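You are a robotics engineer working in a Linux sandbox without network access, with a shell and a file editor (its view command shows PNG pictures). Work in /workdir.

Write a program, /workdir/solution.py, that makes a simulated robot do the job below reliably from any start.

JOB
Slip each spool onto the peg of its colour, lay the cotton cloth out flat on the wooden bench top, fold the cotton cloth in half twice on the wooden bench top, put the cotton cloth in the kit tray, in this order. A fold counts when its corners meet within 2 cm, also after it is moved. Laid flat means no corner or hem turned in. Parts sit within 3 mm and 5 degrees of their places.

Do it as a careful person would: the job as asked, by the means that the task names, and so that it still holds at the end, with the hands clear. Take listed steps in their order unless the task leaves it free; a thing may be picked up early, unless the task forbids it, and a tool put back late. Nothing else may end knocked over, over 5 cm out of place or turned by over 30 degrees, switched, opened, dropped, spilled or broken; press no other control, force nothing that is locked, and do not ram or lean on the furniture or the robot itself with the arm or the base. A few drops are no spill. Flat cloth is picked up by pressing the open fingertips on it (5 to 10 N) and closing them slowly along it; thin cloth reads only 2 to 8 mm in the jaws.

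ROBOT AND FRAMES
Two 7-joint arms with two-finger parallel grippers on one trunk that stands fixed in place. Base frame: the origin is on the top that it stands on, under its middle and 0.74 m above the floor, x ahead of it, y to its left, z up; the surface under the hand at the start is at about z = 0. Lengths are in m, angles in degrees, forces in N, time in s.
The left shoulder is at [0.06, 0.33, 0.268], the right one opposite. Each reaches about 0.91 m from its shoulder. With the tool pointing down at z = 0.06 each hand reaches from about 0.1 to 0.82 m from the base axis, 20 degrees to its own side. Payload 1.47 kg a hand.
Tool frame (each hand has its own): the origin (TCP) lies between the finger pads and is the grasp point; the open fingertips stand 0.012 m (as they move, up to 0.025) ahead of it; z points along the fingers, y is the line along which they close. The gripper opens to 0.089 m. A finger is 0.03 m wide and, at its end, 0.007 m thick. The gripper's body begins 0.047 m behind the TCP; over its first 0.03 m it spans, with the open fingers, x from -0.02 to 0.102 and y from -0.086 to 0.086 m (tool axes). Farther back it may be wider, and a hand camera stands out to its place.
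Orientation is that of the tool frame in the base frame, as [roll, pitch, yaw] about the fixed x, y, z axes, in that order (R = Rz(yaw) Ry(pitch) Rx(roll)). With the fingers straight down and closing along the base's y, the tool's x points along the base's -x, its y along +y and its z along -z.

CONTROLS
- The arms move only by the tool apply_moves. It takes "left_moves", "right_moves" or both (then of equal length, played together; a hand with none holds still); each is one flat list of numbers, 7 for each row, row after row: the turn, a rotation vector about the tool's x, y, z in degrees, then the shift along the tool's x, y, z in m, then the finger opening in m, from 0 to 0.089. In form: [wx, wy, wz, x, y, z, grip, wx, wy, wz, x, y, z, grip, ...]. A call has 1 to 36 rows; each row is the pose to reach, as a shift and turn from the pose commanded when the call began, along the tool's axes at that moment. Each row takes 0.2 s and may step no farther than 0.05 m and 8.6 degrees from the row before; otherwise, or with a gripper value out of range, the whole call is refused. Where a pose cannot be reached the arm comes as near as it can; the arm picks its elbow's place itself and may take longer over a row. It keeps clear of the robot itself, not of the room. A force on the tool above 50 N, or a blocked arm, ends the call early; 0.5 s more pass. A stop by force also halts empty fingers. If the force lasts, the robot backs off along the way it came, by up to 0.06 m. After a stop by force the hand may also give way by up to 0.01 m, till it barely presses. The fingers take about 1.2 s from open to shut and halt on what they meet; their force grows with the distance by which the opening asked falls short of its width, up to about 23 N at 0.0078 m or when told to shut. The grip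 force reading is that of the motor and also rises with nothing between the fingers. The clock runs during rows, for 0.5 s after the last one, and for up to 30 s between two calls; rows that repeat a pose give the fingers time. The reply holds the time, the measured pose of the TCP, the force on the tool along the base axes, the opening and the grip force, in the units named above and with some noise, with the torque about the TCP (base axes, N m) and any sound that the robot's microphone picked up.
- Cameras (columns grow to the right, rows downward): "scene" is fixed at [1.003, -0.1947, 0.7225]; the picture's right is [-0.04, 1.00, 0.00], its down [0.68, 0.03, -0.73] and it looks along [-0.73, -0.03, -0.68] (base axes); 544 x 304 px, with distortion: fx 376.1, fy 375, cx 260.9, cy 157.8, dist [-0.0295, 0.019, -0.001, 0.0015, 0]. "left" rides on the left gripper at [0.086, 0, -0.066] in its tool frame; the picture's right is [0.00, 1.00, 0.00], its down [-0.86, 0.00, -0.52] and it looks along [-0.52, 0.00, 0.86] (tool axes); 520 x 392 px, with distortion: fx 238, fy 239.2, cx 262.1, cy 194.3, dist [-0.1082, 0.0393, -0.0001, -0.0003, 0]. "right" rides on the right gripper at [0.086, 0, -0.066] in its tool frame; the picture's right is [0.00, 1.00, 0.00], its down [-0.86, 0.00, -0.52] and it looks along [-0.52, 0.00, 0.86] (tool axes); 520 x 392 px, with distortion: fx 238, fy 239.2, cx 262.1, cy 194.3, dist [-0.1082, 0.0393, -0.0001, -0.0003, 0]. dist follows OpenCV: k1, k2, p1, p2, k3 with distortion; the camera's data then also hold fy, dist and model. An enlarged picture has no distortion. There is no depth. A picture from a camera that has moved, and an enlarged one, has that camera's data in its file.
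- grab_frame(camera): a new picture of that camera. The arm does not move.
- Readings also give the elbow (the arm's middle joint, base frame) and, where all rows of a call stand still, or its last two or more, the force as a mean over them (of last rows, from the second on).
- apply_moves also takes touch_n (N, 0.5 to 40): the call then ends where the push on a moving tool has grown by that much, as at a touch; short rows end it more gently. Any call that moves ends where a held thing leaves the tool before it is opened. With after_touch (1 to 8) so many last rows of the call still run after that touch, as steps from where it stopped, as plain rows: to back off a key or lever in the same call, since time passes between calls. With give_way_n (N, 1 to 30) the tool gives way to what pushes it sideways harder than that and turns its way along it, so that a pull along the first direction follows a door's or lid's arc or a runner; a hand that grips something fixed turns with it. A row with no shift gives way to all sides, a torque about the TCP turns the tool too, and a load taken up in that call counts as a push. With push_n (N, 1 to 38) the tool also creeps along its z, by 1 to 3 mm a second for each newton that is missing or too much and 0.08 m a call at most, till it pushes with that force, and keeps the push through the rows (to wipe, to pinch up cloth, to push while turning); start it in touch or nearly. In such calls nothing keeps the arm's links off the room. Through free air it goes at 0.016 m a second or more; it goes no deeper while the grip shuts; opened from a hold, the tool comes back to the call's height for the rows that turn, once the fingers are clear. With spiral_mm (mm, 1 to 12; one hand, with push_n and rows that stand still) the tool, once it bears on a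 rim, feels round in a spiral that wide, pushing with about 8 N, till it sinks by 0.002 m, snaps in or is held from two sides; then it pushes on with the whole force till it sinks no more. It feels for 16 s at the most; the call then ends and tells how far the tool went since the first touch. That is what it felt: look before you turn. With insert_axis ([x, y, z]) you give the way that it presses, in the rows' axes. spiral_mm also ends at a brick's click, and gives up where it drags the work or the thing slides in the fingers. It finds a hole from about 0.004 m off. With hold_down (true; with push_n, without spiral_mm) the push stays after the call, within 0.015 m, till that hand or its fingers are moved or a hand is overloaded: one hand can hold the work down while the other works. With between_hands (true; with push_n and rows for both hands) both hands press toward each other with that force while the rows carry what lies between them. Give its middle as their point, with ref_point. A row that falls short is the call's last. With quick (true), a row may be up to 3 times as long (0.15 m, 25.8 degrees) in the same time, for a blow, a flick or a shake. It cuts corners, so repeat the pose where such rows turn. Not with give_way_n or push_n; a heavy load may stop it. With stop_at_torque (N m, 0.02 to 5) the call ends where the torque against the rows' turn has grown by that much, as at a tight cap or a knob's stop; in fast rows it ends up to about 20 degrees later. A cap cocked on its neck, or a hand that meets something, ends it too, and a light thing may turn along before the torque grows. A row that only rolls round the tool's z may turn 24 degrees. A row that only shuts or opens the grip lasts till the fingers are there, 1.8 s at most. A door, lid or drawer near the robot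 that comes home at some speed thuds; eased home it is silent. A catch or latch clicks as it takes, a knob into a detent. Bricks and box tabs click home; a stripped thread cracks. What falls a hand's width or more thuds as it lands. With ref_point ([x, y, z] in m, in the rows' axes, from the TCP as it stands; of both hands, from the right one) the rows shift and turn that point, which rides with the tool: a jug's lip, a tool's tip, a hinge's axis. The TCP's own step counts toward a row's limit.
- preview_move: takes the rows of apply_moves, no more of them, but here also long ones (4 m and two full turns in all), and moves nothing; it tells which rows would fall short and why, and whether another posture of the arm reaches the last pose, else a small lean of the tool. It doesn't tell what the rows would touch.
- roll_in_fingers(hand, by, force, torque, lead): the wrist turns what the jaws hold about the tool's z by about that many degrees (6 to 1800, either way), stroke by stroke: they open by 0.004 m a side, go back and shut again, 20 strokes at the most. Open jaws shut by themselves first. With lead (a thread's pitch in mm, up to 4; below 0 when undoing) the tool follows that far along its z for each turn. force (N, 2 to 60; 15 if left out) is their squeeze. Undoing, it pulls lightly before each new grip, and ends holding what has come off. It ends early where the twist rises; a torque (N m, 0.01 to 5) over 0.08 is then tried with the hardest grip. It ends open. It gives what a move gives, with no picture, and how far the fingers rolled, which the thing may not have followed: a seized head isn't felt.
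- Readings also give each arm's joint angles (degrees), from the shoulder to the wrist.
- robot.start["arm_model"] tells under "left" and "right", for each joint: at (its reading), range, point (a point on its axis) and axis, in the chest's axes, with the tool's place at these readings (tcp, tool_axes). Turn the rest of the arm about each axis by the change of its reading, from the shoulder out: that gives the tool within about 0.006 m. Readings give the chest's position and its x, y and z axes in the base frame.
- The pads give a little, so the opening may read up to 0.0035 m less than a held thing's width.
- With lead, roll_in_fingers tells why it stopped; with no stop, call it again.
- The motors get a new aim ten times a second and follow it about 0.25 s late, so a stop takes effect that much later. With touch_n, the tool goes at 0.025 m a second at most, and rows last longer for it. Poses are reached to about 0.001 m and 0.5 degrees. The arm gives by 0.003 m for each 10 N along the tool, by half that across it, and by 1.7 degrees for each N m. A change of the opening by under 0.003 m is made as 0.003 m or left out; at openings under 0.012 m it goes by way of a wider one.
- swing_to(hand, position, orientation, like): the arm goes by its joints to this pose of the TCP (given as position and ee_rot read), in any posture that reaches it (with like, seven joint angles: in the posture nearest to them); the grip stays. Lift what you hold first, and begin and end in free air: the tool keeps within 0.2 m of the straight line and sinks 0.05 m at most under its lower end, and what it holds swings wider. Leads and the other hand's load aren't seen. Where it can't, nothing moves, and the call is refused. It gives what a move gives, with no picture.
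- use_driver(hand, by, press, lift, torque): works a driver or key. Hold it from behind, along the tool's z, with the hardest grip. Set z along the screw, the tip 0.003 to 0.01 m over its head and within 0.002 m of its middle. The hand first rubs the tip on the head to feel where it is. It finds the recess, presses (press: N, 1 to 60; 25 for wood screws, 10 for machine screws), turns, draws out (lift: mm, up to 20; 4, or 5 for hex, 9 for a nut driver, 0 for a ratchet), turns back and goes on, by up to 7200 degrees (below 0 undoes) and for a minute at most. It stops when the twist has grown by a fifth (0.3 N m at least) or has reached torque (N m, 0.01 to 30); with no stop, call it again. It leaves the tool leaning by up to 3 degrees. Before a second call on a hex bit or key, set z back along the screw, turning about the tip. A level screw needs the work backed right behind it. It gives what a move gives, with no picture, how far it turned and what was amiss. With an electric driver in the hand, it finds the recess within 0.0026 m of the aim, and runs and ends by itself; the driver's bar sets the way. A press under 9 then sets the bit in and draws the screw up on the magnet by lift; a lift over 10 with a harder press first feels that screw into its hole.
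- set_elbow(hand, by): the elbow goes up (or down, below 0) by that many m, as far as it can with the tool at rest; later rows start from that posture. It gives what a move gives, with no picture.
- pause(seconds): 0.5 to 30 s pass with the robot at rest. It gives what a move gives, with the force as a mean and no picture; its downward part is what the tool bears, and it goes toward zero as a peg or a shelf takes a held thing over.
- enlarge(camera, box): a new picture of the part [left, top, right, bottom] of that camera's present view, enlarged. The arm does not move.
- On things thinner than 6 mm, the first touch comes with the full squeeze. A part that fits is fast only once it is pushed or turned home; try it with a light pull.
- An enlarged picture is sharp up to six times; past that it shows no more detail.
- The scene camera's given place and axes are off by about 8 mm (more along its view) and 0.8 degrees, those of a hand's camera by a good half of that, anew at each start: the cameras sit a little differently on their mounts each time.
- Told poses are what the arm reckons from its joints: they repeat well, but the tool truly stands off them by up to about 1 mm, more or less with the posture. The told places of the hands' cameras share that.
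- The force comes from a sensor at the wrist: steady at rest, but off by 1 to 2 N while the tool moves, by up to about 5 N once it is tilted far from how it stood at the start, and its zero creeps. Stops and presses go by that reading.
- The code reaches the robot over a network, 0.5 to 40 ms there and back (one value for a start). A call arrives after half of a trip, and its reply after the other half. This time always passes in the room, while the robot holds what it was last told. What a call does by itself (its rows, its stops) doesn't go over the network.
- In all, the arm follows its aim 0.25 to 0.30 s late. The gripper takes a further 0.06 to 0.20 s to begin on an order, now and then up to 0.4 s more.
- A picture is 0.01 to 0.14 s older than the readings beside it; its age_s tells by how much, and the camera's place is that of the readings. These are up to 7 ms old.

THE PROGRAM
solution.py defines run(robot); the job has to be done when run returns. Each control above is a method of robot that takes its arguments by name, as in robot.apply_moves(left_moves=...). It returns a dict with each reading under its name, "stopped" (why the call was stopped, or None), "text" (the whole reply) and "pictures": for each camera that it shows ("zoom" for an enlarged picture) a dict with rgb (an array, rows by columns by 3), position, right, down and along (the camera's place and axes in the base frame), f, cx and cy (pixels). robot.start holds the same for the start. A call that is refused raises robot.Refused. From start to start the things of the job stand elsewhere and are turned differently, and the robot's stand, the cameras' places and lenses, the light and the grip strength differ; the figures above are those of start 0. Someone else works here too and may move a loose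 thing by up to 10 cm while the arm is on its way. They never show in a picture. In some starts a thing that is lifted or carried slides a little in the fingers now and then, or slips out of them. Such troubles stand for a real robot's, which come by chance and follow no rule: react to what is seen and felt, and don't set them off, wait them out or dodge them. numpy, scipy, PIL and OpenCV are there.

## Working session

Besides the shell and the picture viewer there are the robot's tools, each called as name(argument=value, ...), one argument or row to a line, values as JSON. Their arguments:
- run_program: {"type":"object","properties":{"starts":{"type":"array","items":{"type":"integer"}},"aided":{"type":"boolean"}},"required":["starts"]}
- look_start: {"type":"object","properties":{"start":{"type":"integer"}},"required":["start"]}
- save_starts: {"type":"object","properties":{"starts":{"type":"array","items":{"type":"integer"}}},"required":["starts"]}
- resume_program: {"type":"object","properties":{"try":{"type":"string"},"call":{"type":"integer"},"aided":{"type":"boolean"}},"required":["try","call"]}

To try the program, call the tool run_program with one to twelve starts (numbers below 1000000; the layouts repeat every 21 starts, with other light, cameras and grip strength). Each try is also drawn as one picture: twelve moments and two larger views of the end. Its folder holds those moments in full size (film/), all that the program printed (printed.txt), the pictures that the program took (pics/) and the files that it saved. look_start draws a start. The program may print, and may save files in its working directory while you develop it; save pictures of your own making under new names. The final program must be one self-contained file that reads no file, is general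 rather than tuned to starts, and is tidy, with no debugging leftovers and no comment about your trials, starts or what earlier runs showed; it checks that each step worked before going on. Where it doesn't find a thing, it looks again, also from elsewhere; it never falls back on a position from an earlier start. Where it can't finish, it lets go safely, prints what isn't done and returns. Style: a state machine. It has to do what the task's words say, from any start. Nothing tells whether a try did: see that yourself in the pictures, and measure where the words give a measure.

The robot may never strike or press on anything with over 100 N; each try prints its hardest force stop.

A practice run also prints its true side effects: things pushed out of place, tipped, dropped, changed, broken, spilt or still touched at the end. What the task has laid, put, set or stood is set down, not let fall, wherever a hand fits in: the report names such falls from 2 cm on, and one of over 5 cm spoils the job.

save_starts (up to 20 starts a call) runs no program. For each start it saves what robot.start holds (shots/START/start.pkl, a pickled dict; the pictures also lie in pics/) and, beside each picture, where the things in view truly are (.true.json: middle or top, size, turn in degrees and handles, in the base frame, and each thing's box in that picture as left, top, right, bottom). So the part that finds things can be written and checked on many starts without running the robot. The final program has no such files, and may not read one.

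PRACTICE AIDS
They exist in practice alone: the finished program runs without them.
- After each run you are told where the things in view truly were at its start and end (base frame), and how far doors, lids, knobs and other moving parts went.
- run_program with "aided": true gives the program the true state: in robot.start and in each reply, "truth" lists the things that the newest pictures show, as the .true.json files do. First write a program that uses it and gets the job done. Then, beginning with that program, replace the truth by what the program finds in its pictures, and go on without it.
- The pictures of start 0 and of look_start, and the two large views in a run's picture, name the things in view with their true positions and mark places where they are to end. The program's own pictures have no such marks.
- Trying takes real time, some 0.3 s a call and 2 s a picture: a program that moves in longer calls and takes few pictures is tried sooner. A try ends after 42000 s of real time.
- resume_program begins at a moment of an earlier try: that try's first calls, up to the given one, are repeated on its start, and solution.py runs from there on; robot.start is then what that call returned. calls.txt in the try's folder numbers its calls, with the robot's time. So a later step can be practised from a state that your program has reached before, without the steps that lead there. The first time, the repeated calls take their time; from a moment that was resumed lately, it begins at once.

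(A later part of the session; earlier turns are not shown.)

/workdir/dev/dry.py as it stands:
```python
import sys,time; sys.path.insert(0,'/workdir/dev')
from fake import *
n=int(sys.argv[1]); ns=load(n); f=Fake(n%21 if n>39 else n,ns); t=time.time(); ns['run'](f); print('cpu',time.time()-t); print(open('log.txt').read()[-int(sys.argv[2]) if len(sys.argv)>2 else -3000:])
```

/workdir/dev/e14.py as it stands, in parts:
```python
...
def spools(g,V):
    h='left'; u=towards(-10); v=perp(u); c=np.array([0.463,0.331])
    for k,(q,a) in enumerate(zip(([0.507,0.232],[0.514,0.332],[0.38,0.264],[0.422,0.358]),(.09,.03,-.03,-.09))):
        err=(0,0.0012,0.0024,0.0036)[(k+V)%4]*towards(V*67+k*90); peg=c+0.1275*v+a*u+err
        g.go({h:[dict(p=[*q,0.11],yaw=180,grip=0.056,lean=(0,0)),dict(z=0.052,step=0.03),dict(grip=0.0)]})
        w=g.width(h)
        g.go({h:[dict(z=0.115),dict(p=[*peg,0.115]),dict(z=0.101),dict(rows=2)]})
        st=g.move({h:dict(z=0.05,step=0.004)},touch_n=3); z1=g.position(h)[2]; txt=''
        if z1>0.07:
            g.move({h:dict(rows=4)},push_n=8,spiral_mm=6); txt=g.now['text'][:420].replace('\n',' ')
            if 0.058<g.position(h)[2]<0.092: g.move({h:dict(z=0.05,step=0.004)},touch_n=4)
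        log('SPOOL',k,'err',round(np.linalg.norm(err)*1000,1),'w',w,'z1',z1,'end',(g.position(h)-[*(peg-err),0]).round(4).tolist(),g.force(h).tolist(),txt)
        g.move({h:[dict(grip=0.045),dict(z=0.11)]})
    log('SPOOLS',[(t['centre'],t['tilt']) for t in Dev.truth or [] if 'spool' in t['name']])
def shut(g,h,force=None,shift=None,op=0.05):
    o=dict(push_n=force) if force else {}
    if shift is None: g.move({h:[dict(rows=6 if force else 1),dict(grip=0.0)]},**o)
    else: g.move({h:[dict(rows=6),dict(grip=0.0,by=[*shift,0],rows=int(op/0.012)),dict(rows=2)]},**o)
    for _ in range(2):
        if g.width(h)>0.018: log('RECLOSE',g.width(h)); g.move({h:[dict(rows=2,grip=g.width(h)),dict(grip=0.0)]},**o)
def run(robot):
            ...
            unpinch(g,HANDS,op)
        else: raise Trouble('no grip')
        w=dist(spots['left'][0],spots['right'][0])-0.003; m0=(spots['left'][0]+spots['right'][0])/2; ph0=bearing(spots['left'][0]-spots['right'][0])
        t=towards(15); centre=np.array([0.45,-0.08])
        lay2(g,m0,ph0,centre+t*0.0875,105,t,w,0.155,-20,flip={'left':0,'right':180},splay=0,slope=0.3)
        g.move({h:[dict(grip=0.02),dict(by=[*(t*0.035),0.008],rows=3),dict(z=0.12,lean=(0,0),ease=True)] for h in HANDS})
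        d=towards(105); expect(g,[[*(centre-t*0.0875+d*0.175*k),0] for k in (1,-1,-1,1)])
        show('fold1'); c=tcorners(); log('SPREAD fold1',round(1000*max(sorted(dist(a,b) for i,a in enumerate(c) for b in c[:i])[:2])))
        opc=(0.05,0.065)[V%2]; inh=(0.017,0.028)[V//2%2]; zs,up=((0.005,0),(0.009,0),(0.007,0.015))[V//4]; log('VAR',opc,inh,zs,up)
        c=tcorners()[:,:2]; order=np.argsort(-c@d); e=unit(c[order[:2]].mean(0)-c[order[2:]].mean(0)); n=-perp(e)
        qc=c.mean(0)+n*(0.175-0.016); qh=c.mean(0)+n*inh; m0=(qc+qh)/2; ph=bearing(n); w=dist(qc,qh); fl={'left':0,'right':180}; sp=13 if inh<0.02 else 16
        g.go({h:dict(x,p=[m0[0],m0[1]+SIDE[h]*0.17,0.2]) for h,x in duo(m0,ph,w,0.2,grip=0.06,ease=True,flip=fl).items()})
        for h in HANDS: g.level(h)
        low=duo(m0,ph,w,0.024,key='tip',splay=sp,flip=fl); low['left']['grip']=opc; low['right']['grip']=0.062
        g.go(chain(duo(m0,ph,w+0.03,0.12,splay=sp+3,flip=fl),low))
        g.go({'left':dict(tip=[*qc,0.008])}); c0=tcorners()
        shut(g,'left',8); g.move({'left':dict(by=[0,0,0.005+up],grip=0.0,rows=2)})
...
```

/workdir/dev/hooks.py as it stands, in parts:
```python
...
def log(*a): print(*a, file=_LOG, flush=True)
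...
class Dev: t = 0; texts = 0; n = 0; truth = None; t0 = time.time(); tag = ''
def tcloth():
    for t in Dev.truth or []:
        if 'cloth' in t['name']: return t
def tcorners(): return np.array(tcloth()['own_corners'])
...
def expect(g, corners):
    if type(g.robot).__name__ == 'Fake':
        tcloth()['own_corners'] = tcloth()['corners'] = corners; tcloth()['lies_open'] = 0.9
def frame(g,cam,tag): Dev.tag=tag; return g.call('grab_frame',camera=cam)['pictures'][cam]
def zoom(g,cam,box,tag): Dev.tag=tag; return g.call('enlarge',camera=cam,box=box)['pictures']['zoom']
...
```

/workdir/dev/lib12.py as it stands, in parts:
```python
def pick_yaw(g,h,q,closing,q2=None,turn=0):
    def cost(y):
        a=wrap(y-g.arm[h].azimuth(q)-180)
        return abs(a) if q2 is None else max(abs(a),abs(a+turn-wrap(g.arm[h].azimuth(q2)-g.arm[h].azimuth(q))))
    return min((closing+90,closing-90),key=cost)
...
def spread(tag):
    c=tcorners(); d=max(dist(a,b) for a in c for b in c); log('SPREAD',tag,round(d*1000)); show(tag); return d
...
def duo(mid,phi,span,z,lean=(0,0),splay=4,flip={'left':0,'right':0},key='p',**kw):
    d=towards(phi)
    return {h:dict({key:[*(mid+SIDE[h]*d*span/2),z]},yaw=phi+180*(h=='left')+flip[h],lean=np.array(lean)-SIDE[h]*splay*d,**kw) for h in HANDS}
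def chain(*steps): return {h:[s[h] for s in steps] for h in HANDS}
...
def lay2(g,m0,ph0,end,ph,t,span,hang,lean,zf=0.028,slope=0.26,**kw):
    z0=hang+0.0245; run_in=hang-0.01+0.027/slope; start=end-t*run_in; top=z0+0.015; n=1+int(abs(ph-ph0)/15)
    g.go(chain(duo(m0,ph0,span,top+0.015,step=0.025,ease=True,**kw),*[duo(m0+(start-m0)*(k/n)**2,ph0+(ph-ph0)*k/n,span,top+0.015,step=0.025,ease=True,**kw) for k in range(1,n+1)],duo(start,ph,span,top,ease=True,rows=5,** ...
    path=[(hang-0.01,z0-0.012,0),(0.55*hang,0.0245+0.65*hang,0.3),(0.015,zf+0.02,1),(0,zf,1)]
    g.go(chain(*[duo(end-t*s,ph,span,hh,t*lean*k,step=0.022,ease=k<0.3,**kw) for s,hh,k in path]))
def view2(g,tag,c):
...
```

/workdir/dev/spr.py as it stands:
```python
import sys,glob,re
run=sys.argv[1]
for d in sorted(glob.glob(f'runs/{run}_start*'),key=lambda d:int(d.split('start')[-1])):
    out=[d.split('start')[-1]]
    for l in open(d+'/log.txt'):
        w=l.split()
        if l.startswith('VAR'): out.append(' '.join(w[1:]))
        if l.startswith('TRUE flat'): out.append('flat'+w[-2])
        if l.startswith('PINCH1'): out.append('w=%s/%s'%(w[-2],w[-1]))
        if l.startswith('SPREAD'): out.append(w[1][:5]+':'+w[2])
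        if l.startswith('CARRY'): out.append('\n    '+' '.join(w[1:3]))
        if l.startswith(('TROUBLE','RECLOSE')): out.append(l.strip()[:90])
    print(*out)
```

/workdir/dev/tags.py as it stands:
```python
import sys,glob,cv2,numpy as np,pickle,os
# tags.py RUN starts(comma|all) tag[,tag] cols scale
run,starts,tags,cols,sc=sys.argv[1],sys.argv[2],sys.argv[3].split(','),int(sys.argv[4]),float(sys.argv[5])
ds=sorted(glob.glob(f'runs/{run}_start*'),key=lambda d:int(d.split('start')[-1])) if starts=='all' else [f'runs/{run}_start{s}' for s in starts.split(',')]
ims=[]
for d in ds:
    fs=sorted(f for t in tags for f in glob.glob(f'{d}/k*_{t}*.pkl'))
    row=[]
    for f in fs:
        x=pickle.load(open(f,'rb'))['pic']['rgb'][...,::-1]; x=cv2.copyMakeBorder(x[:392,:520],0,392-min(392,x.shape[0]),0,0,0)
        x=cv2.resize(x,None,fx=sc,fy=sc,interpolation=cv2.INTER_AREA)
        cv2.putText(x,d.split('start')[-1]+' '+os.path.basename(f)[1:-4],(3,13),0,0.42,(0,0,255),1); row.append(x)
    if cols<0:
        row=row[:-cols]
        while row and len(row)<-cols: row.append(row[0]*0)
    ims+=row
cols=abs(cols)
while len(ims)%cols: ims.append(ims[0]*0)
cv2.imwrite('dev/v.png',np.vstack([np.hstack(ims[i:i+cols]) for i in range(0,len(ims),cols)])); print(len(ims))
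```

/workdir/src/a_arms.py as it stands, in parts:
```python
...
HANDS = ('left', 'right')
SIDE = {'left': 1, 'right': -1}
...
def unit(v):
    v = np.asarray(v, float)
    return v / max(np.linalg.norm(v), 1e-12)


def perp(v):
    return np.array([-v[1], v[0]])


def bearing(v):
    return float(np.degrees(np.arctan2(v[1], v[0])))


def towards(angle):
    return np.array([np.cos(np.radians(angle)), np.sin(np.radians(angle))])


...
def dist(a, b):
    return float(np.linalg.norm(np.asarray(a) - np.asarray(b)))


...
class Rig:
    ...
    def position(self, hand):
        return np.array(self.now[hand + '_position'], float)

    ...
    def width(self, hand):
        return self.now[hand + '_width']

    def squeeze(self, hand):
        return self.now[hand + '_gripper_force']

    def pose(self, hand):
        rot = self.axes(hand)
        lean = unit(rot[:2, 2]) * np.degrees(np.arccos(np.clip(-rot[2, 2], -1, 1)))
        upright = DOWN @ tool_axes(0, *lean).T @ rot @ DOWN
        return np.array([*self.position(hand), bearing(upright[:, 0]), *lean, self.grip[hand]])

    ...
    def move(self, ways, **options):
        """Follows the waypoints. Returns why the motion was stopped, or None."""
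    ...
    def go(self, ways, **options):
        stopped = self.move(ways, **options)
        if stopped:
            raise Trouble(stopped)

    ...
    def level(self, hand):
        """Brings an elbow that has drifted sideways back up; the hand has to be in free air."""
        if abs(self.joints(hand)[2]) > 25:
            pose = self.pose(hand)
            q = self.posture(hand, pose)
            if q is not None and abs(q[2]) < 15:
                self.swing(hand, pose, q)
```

```bash
cd /workdir; python3 dev/spr.py 020; for s in 20 41 62 83 104 125 146 167 188 209 230 251; do echo $s $(grep -hE "^(TENT|SKIM)" runs/020_start$s/log.txt | sed 's/\.0,/,/g; s/\.0\]/]/g' | tr '\n' ' '); done; grep -h "^SPOOL " runs/020_start{20,41,62,230}/log.txt | cut -c1-330; grep -h WHY runs/020*/log.txt | cut -c1-150
```

```text
20 flat0.98 fold1:16 0.05 0.017 0.005 0 down:74 w=0.0041/4.8 w=0.0/15.9 fold2:74 
    along2 0.05 w=0.0/23.0 lifte:65 mid:65 down:65 carri:65
41 flat0.98 fold1:13 0.065 0.017 0.005 0 down:94 w=0.0049/5.7 w=0.0/21.8 fold2:94 
    along1 0.05 w=0.0/21.2 lifte:94 mid:94 down:94 carri:94
62 flat0.99 fold1:16 0.05 0.028 0.005 0 TROUBLE stopped in row 16 (right hand): the held thing left the tool; the commanded pose i
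83 flat0.99 fold1:16 0.065 0.028 0.005 0 down:112 w=0.0053/3.1 w=0.0/22.1 fold2:112 
    along2 0.06 w=0.0016/26.7 lifte:100 mid:82 down:51 carri:52
104 flat0.96 fold1:11 0.05 0.017 0.009 0 down:357 w=0.0/17.4 w=0.0/22.5 fold2:358 
    along1 0.06 w=0.0/22.6 lifte:352 mid:352 down:352 carri:352
125 flat0.98 fold1:14 0.065 0.017 0.009 0 down:81 w=0.0029/27.8 w=0.0003/28.0 fold2:81 
    diag 0.06 w=0.0032/9.0 lifte:90 mid:92 down:94 carri:96
146 flat0.97 fold1:15 0.05 0.028 0.009 0 TROUBLE stopped in row 15 (right hand): the held thing left the tool; the commanded pose i
167 flat1.0 fold1:16 0.065 0.028 0.009 0 TROUBLE stopped in row 16 (right hand): the held thing left the tool; the commanded pose i
188 flat0.99 fold1:16 0.05 0.017 0.007 0.015 down:129 w=0.0047/5.7 w=0.0019/22.0 fold2:129 
    diag 0.05 w=0.0015/5.8 lifte:124 mid:125 down:123 carri:121
209 flat0.98 fold1:15 0.065 0.017 0.007 0.015 down:97 w=0.0032/28.0 w=0.0/22.2 fold2:99 
    along2 0.06 w=0.004/27.5 lifte:92 mid:64 down:37 carri:38
230 TROUBLE spools stopped in row 6 (left hand): the held thing left the tool; the commanded p flat0.99 fold1:16 0.05 0.028 0.007 0.015 down:103 w=0.0019/27.8 w=0.0/22.1 fold2:104 
    along1 0.06 w=0.0/20.2 lifte:104 mid:104 TROUBLE stopped in row 8 (left hand): the force on the tool passed its limit at 64 N (the 
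251 flat0.97 fold1:9 0.065 0.028 0.007 0.015 down:354 w=0.0/21.6 w=0.0/22.2 fold2:356 
    diag 0.06 w=0.0/22.0 lifte:350 mid:350 down:350 carri:350
20 TENT 0.0041 5.2 [-2, 3, 2, -2] [19, 14, 15, 17] 0.02 SKIM 0.0 16.2 [-0.1, 0.2, -0.2] [-2, 3, 2, -2] [19, 14, 15, 17] 0.02
41 TENT 0.0049 5.7 [-8, -0, -1, -6] [28, 12, 12, 25] 0.02 SKIM 0.0 22.4 [-0.1, -0.3, 0] [-8, -0, -1, -6] [28, 12, 12, 25] 0.02
62 TENT 0.0048 5.4 [-2, 2, 2, -2] [16, 15, 16, 14] 0.021 SKIM 0.0012 28.4 [0.3, -0.2, 1] [-5, 3, 2, -2] [13, 14, 15, 13] 0.021
83 TENT 0.0048 2.8 [-9, -0, -2, -8] [26, 27, 29, 24] 0.02 SKIM 0.0 21.1 [0, -0.1, 0] [-13, -0, -2, -8] [21, 28, 30, 23] 0.019
104 TENT 0.0 17.0 [-4, -4, -3, -3] [22, -3, -3, 20] 0.017 SKIM 0.0 22.6 [-0.1, 0.2, 0] [-4, -4, -3, -3] [22, -3, -3, 20] 0.017
125 TENT 0.0024 28.0 [-8, 1, 1, -6] [30, 11, 12, 27] 0.023 SKIM 0.0008 27.8 [0, -0.1, 0.6] [-20, 0, 0, -11] [15, 10, 10, 22] 0.023
146 TENT 0.0027 27.8 [-3, 3, 2, -1] [17, 18, 18, 14] 0.021 SKIM 0.0008 27.9 [0.2, -0.1, 0] [-3, 3, 2, -1] [17, 18, 18, 14] 0.021
167 TENT 0.0041 7.8 [-6, 0, 0, -5] [28, 10, 10, 26] 0.02 SKIM 0.0012 19.8 [-0.1, 0.2, 0] [-18, 0, 0, -10] [15, 10, 10, 20] 0.02
188 TENT 0.0043 4.4 [-1, 5, 3, -0] [16, 17, 18, 16] 0.032 SKIM 0.0019 22.0 [0.3, -0.1, 1.3] [-17, 15, 6, -4] [1, 9, 16, 13] 0.033
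209 TENT 0.0029 28.1 [-13, -6, -8, -11] [26, 35, 37, 25] 0.032 SKIM 0.0 23.0 [-0.1, 0.4, -0.1] [-13, -6, -8, -12] [26, 35, 37, 25] 0.032
230 TENT 0.0019 27.8 [-4, 2, -0, -3] [38, 20, 20, 37] 0.024 SKIM 0.0 21.3 [-0.1, -0.2, 0] [-4, 2, -0, -3] [38, 20, 20, 37] 0.024
251 TENT 0.0 21.9 [-7, -4, -5, -6] [23, -5, -4, 22] 0.019 SKIM 0.0 21.6 [0.7, 0, 0.4] [-7, -4, -5, -6] [23, -5, -4, 22] 0.019
SPOOL 0 err 0.0 w 0.0332 z1 0.0518 end [-0.0001, -0.0, 0.0518] [0.1, 0.2, 0.2] 
SPOOL 1 err 1.2 w 0.0332 z1 0.0926 end [0.0066, 0.0021, 0.0518] [-0.7, 2.2, 5.6] time_s: 43.9 left_position: [0.5213, 0.4535, 0.0518] left_ee_rot: [180.0, -0.1, 0.3] left_force: [-0.7, 2.2, 5.6] left_mean force: [-0.29, -0.14, 6.55] left_ft_torque: [0.07, 0.1, -0.03] left_width: 0.0332 left_gripper_force: 28.0 left_joint angles:
SPOOL 2 err 2.4 w 0.0332 z1 0.0529 end [-0.0014, 0.0003, 0.0529] [0.1, 0.4, 0.3] 
SPOOL 3 err 3.6 w 0.0332 z1 0.0958 end [-0.003, -0.0002, 0.0516] [0.2, 0.3, 0.6] time_s: 71.4 left_position: [0.3935, 0.472, 0.0516] left_ee_rot: [179.9, -0.5, -0.1] left_force: [0.2, 0.3, 0.6] left_mean force: [0.01, -0.16, 4.69] left_ft_torque: [-0.05, 0.1, 0.0] left_width: 0.0332 left_gripper_force: 27.8 left_joint angles: [-
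SPOOL 0 err 1.2 w 0.0335 z1 0.0934 end [0.0035, -0.0041, 0.0508] [2.8, 4.5, 7.7] time_s: 34.0 left_position: [0.5773, 0.4368, 0.0508] left_ee_rot: [-180.0, -0.4, 0.1] left_force: [2.8, 4.5, 7.7] left_mean force: [-0.49, -0.06, 6.46] left_ft_torque: [-0.02, -0.01, 0.0] left_width: 0.0332 left_gripper_force: 28.0 left_joint angles
SPOOL 1 err 2.4 w 0.0332 z1 0.0965 end [0.0009, -0.0032, 0.0524] [-0.8, 0.1, 1.0] time_s: 53.1 left_position: [0.5156, 0.4482, 0.0524] left_ee_rot: [179.9, -0.6, 0.0] left_force: [-0.8, 0.1, 1.0] left_mean force: [-0.78, -0.19, 5.1] left_ft_torque: [-0.03, -0.04, 0.01] left_width: 0.0332 left_gripper_force: 27.6 left_joint angle
SPOOL 2 err 3.6 w 0.0332 z1 0.0516 end [-0.0007, -0.0037, 0.0516] [-0.2, 0.2, -0.2] 
SPOOL 3 err 0.0 w 0.0335 z1 0.0929 end [0.0056, 0.0024, 0.0501] [-3.4, 3.7, 7.7] time_s: 91.5 left_position: [0.4021, 0.4746, 0.0501] left_ee_rot: [-179.9, 0.0, 0.2] left_force: [-3.4, 3.7, 7.7] left_mean force: [-0.53, -0.23, 6.58] left_ft_torque: [-0.02, 0.08, 0.03] left_width: 0.0332 left_gripper_force: 28.1 left_joint angles
SPOOL 0 err 2.4 w 0.0337 z1 0.0929 end [0.0016, -0.0038, 0.0517] [4.4, 3.0, 7.2] time_s: 34.0 left_position: [0.5754, 0.4371, 0.0517] left_ee_rot: [-179.8, -0.7, 0.1] left_force: [4.4, 3.0, 7.2] left_mean force: [-0.26, -0.51, 6.66] left_ft_torque: [-0.05, 0.04, 0.03] left_width: 0.0332 left_gripper_force: 27.5 left_joint angles
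SPOOL 1 err 3.6 w 0.0332 z1 0.0965 end [0.0009, -0.002, 0.0526] [-0.5, 0.0, 0.6] time_s: 48.7 left_position: [0.5156, 0.4494, 0.0526] left_ee_rot: [-179.9, 0.2, 0.1] left_force: [-0.5, 0.0, 0.6] left_mean force: [-0.67, -0.54, 4.0] left_ft_torque: [0.01, -0.03, 0.0] left_width: 0.0332 left_gripper_force: 28.4 left_joint angles: 
SPOOL 2 err 0.0 w 0.0332 z1 0.096 end [-0.0001, -0.0062, 0.0515] [4.4, 0.9, 6.6] time_s: 77.1 left_position: [0.4555, 0.4556, 0.0515] left_ee_rot: [-180.0, -0.8, 0.0] left_force: [4.4, 0.9, 6.6] left_mean force: [0.06, -0.13, 6.58] left_ft_torque: [0.03, 0.05, 0.04] left_width: 0.0332 left_gripper_force: 27.9 left_joint angles: 
SPOOL 3 err 1.2 w 0.0332 z1 0.0957 end [0.0018, -0.0033, 0.0518] [-0.3, 0.1, 0.5] time_s: 92.6 left_position: [0.3983, 0.4689, 0.0518] left_ee_rot: [179.8, 0.5, 0.0] left_force: [-0.3, 0.1, 0.5] left_mean force: [-0.69, -0.24, 4.66] left_ft_torque: [0.01, 0.01, 0.01] left_width: 0.0332 left_gripper_force: 27.9 left_joint angles:
```

```bash
cd /workdir; python3 dev/tags.py 020 20,41,83,125,188,209 tent,fold2,fold3 -3 0.62
```

```text
18
```

View /workdir/dev/v.png

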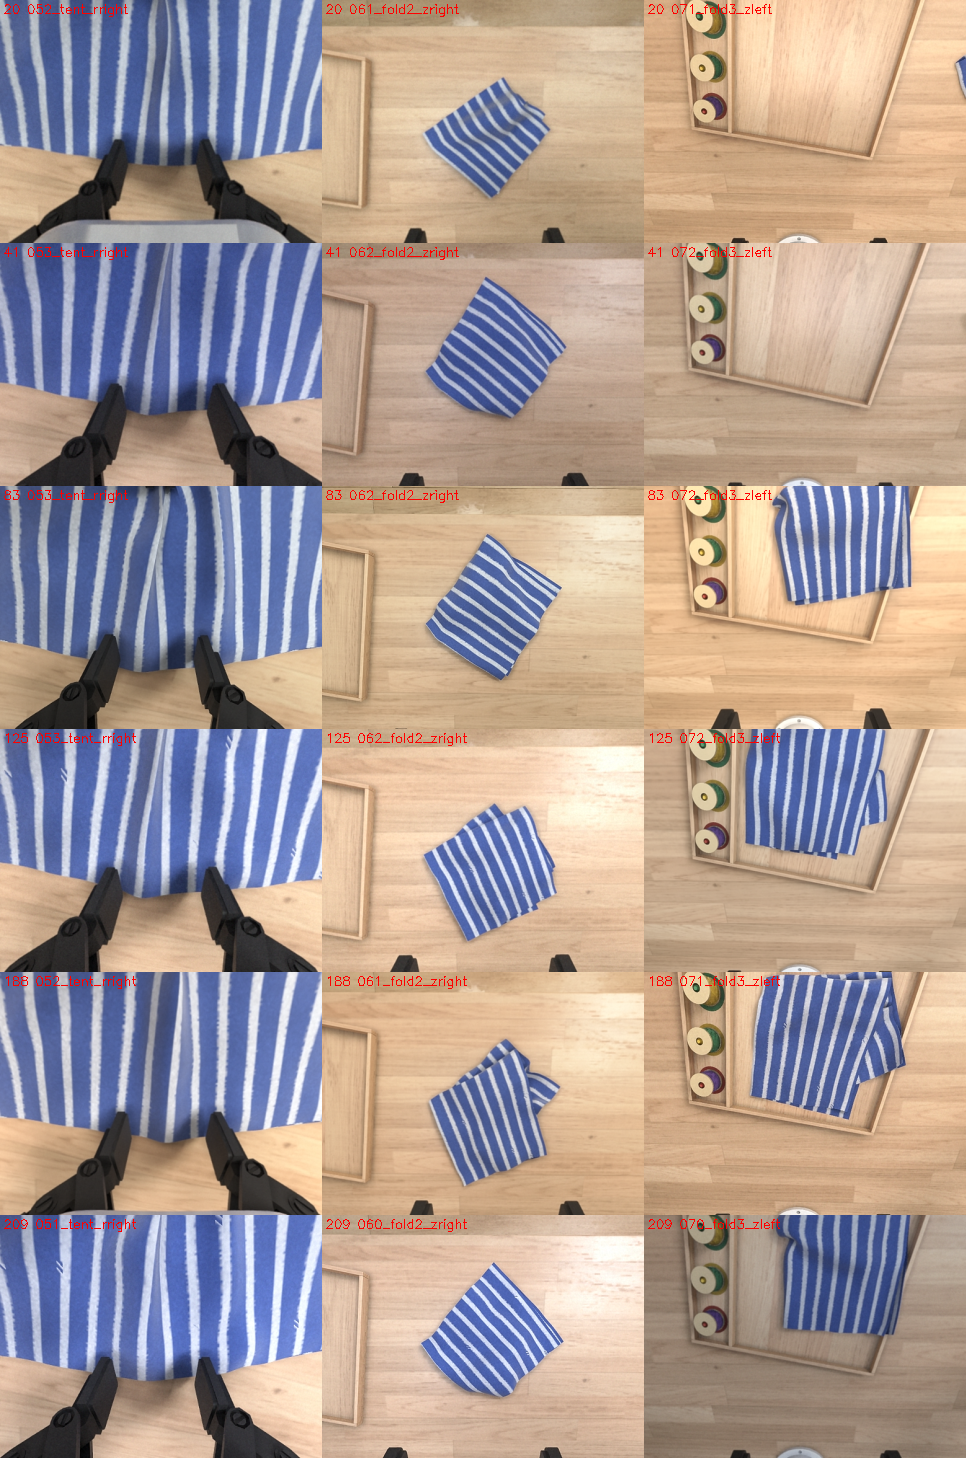

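```bash
cd /workdir
python3 - <<'E'
s=open('dev/e14.py').read()
s=s.replace("""        if z1>0.07:
            g.move({h:dict(rows=4)},push_n=8,spiral_mm=6); txt=g.now['text'][:420].replace('\\n',' ')
            if 0.058<g.position(h)[2]<0.092: g.move({h:dict(z=0.05,step=0.004)},touch_n=4)
""","""        if z1>0.07:
            g.move({h:dict(z=0.051,step=0.004)},touch_n=9); txt='z2 %s'%g.position(h)[2]
        if g.position(h)[2]>0.07:
            g.move({h:dict(rows=4)},push_n=8,spiral_mm=5); txt+=' '+g.now['text'][-330:].replace('\\n',' ')
            if 0.058<g.position(h)[2]<0.092: g.move({h:dict(z=0.05,step=0.004)},touch_n=4)
""")
s=s.replace("err=(0,0.0012,0.0024,0.0036)[(k+V)%4]*towards(V*67+k*90); peg=c+0.1275*v+a*u+err","err=(0,0.001,0.002,0.003)[k]*towards(V*67+k*90); peg=c+0.1275*v+a*u+err")
s=s.replace("g.move({h:[dict(grip=0.045),dict(z=0.11)]})\n","g.move({h:[dict(grip=0.045),dict(z=0.11)]})\n        if k==2 and 0: return\n")
a=s.index("        opc=(0.05,0.065)")
tail='''        A=V<6; D=(0.025,0.035,0.045)[V%3]; op2=(0.045,0.055)[V//3%2] if A else 0.074; log('VAR','A' if A else 'B',D*A,op2)
        c=tcorners()[:,:2]; order=np.argsort(-c@d); e=unit(c[order[:2]].mean(0)-c[order[2:]].mean(0)); n=-perp(e); hem=c.mean(0); ph=bearing(n); fl={'left':0,'right':180}; sp=13
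        g.go({h:dict(x,p=[0.46,-0.08+SIDE[h]*0.17,0.2]) for h,x in duo(hem,ph,0.14,0.2,grip=op2,ease=True,flip=fl).items()})
        for h in HANDS: g.level(h)
        if A:
            q=hem+n*0.018; c0=tcorners()
            g.go({'right':[dict(tip=[*q,0.05],lean=(0,0)),dict(tip=[*q,0.009])]})
            g.move({'right':[dict(rows=5),dict(by=[*(n*D),0],step=0.008),dict(rows=1)]},push_n=4)
            g.move({'right':[dict(by=[0,0,0.02]),dict(by=[*(-n*0.04),0.02])]}); frame(g,'right','tent')
            dd=(tcorners()-c0)[:,:2]; log('TENT',(dd@e*1000).round().tolist(),(dd@n*1000).round().tolist(),tcloth()['top_z'])
            hem=hem+n*0.42*D
        qc=hem+n*(0.175-0.017); qh=hem+n*0.016; m0=(qc+qh)/2; w=dist(qc,qh); c0=tcorners()
        g.go(chain(duo(m0,ph,w+0.03,0.10,splay=sp+3,flip=fl),duo(m0,ph,w,0.024,key='tip',splay=sp,flip=fl),duo(m0,ph,w,0.008,key='tip',splay=sp,flip=fl)))
        g.move({h:[dict(rows=6),dict(grip=0.0)] for h in HANDS},push_n=8)
        for _ in range(2):
            if max(g.width(h) for h in HANDS)>0.018: log('RECLOSE'); g.move({h:[dict(rows=2,grip=g.width(h)*(g.width(h)>0.018)),dict(grip=0.0)] for h in HANDS},push_n=8)
        g.move({h:dict(by=[0,0,0.012],grip=0.0,rows=2) for h in HANDS})
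        dd=(tcorners()-c0)[:,:2]; log('SKIM',(dd@e*1000).round().tolist(),(dd@n*1000).round().tolist(),tcloth()['top_z'])
        for h in HANDS: log('PINCH1',0,0,'w',g.width(h),g.squeeze(h))
        t=towards(110); centre=np.array([0.41,-0.04]); ph2=110
        lay2(g,m0,ph,centre+t*(0.0875-op2/2+0.02),20,t,w-0.001,0.175-op2/2,-20,zf=0.031,splay=sp,slope=slope,flip=fl); spread('down')
        expect(g,[[*(centre-towards(20)*0.0875-t*0.0875),0]]*4); h='left'
        if A:
            g.move({h:[dict(grip=0.025),dict(by=[*(t*0.04),0.008],rows=4),dict(z=0.12,lean=-SIDE[h]*towards(20)*14)] for h in HANDS})
            view2(g,'fold2',centre); spread('fold2')
            C=tcorners()[:,:2].mean(0); mid=np.array(tcloth()['centre'][:2]) if type(robot).__name__!='Fake' else centre
            dg=unit(mid-C); C=C+dg*0.243; n=towards(bearing(dg)-45); t=perp(n)
            op3=(0.05,0.062)[V%2]; zc=0.085; back=0; log('CARRY',op3,zc,C.round(3).tolist())
            q=C-t*0.018-n*(op3/2+0.011); y=pick_yaw(g,h,q,bearing(n))
            g.go({h:[dict(p=[*q,0.10],yaw=y,grip=op3,lean=(0,0),ease=True),dict(tip=[*q,0.035],lean=(0,0))]}); frame(g,h,'pinch3'); g.go({h:dict(tip=[*q,0.014])})
            shut(g,h,8); g.move({h:dict(by=[0,0,0.015],grip=0.0,rows=2)}); log('PINCH1',0,0,'w',g.width(h),g.squeeze(h)); spread('lifted')
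            ln=lambda a:(0,0); lnf=towards(40)*10
        else:
            zc=(0.07,0.12,0.17)[V%3]; back=(0,25)[V//3%2]; log('CARRY',back,zc)
            g.move({'right':[dict(grip=0.025),dict(by=[*(t*0.04),0.008],rows=4),dict(z=0.12,lean=towards(20)*16),dict(by=[-0.02,-0.18,0.06],lean=(0,0))]}); spread('rel')
            dg=towards(65); y=g.pose(h)[3]; ln=lambda a:-towards(a)*back; lnf=-towards(40)*back
        here=g.position(h)[:2]; goal=np.array([0.458,0.30])+towards(52)*(0.10 if A else 0.112); turn=lambda a:y+a-bearing(dg)
        g.go({h:[dict(p=[*(here+dg*0.01),zc],lean=ln(65),step=0.02),dict(p=[0.41,0.20,zc],yaw=turn(80),lean=ln(80),step=0.025),dict(p=[*(goal-towards(40)*0.12),zc*0.6+0.035],yaw=turn(45),lean=ln(45),step=0.025)]}); frame(g,'scene','drag'); spread('mid')
        g.go({h:[dict(p=[*(goal-towards(40)*0.04),0.065],yaw=turn(35),step=0.02),dict(tip=[*goal,0.012],lean=lnf,step=0.015)]}); spread('down')
        g.move({h:[dict(grip=0.025,rows=2),dict(by=[*(towards(40)*(0.005 if A else 0.015)),0.03],rows=2),dict(z=0.14,lean=(0,0))]})
        g.go({h:dict(p=[0.42,0.29,0.36],yaw=180,lean=(10,0),ease=True,grip=0.06)}); zoom(g,h,[110,10,410,236],'fold3'); spread('carried')
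    except Trouble as e:
        import traceback; log('TROUBLE',e,traceback.format_exc().split('\\n')[1])
    log('real',time.time()-Dev.t0)
'''
open('dev/e15.py','w').write(s[:a]+tail)
E
cat src/a_arms.py dev/hooks.py dev/lib12.py dev/e15.py > solution.py; for s in 20 41 62 83 104 125 146 167 188 209 230 251; do python3 dev/dry.py $s 100000 2>&1| grep -E "TROUBLE|WHY|Error|CARRY|VAR"|tr '\n' ' '; echo; done; grep -E "^TRUE (fold2|lifted|mid|down|carried)" runs/020_start{83,209}/log.txt | cut -d: -f2
```

```text
VAR A 0.025 0.045 CARRY 0.05 0.085 [0.46, 0.068] 
VAR A 0.035 0.045 CARRY 0.062 0.085 [0.46, 0.068] 
VAR A 0.045 0.045 CARRY 0.05 0.085 [0.46, 0.068] 
VAR A 0.025 0.055 CARRY 0.062 0.085 [0.46, 0.068] 
VAR A 0.035 0.055 CARRY 0.05 0.085 [0.46, 0.068] 
VAR A 0.045 0.055 CARRY 0.062 0.085 [0.46, 0.068] 
VAR B 0.0 0.074 CARRY 0 0.07 
VAR B 0.0 0.074 CARRY 0 0.12 
VAR B 0.0 0.074 CARRY 0 0.17 
VAR B 0.0 0.074 CARRY 25 0.07 
VAR B 0.0 0.074 CARRY 25 0.12 
VAR B 0.0 0.074 CARRY 25 0.17 
TRUE down call 34 257,117,1 260,-234,10 569,-230,4 569,91,1 0.9 0.022
TRUE down call 56 433,-96,3 500,-167,6 512,-175,2 440,-90,1 0.26 0.027
TRUE fold2 call 62 433,-96,3 500,-167,6 512,-175,2 440,-90,1 0.26 0.027
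TRUE fold2 call 63 433,-96,3 500,-167,6 512,-175,2 440,-90,1 0.26 0.027
TRUE lifted call 66 435,-84,6 491,-143,6 504,-156,3 442,-80,1 0.26 0.035
TRUE mid call 68 380,103,1 417,53,7 428,36,3 398,99,1 0.24 0.065
TRUE down call 69 403,183,7 406,174,38 406,151,46 402,181,21 0.25 0.046
TRUE carried call 72 403,183,7 406,174,38 407,152,48 402,181,21 0.25 0.048
TRUE down call 32 259,106,1 267,-240,10 567,-242,1 566,98,1 0.86 0.021
TRUE down call 54 464,-84,1 454,-174,4 459,-181,2 455,-100,1 0.25 0.034
TRUE fold2 call 60 463,-85,1 456,-177,6 460,-184,3 454,-100,1 0.26 0.033
TRUE fold2 call 61 463,-85,1 456,-177,6 460,-184,3 454,-100,1 0.26 0.033
TRUE lifted call 64 465,-68,1 453,-150,4 462,-160,2 455,-84,1 0.24 0.044
TRUE mid call 66 400,121,1 406,71,1 420,60,2 417,111,1 0.2 0.108
TRUE down call 67 389,191,7 379,193,33 382,179,41 392,192,8 0.23 0.046
TRUE carried call 70 390,190,7 379,190,33 384,179,43 393,191,8 0.24 0.043
```

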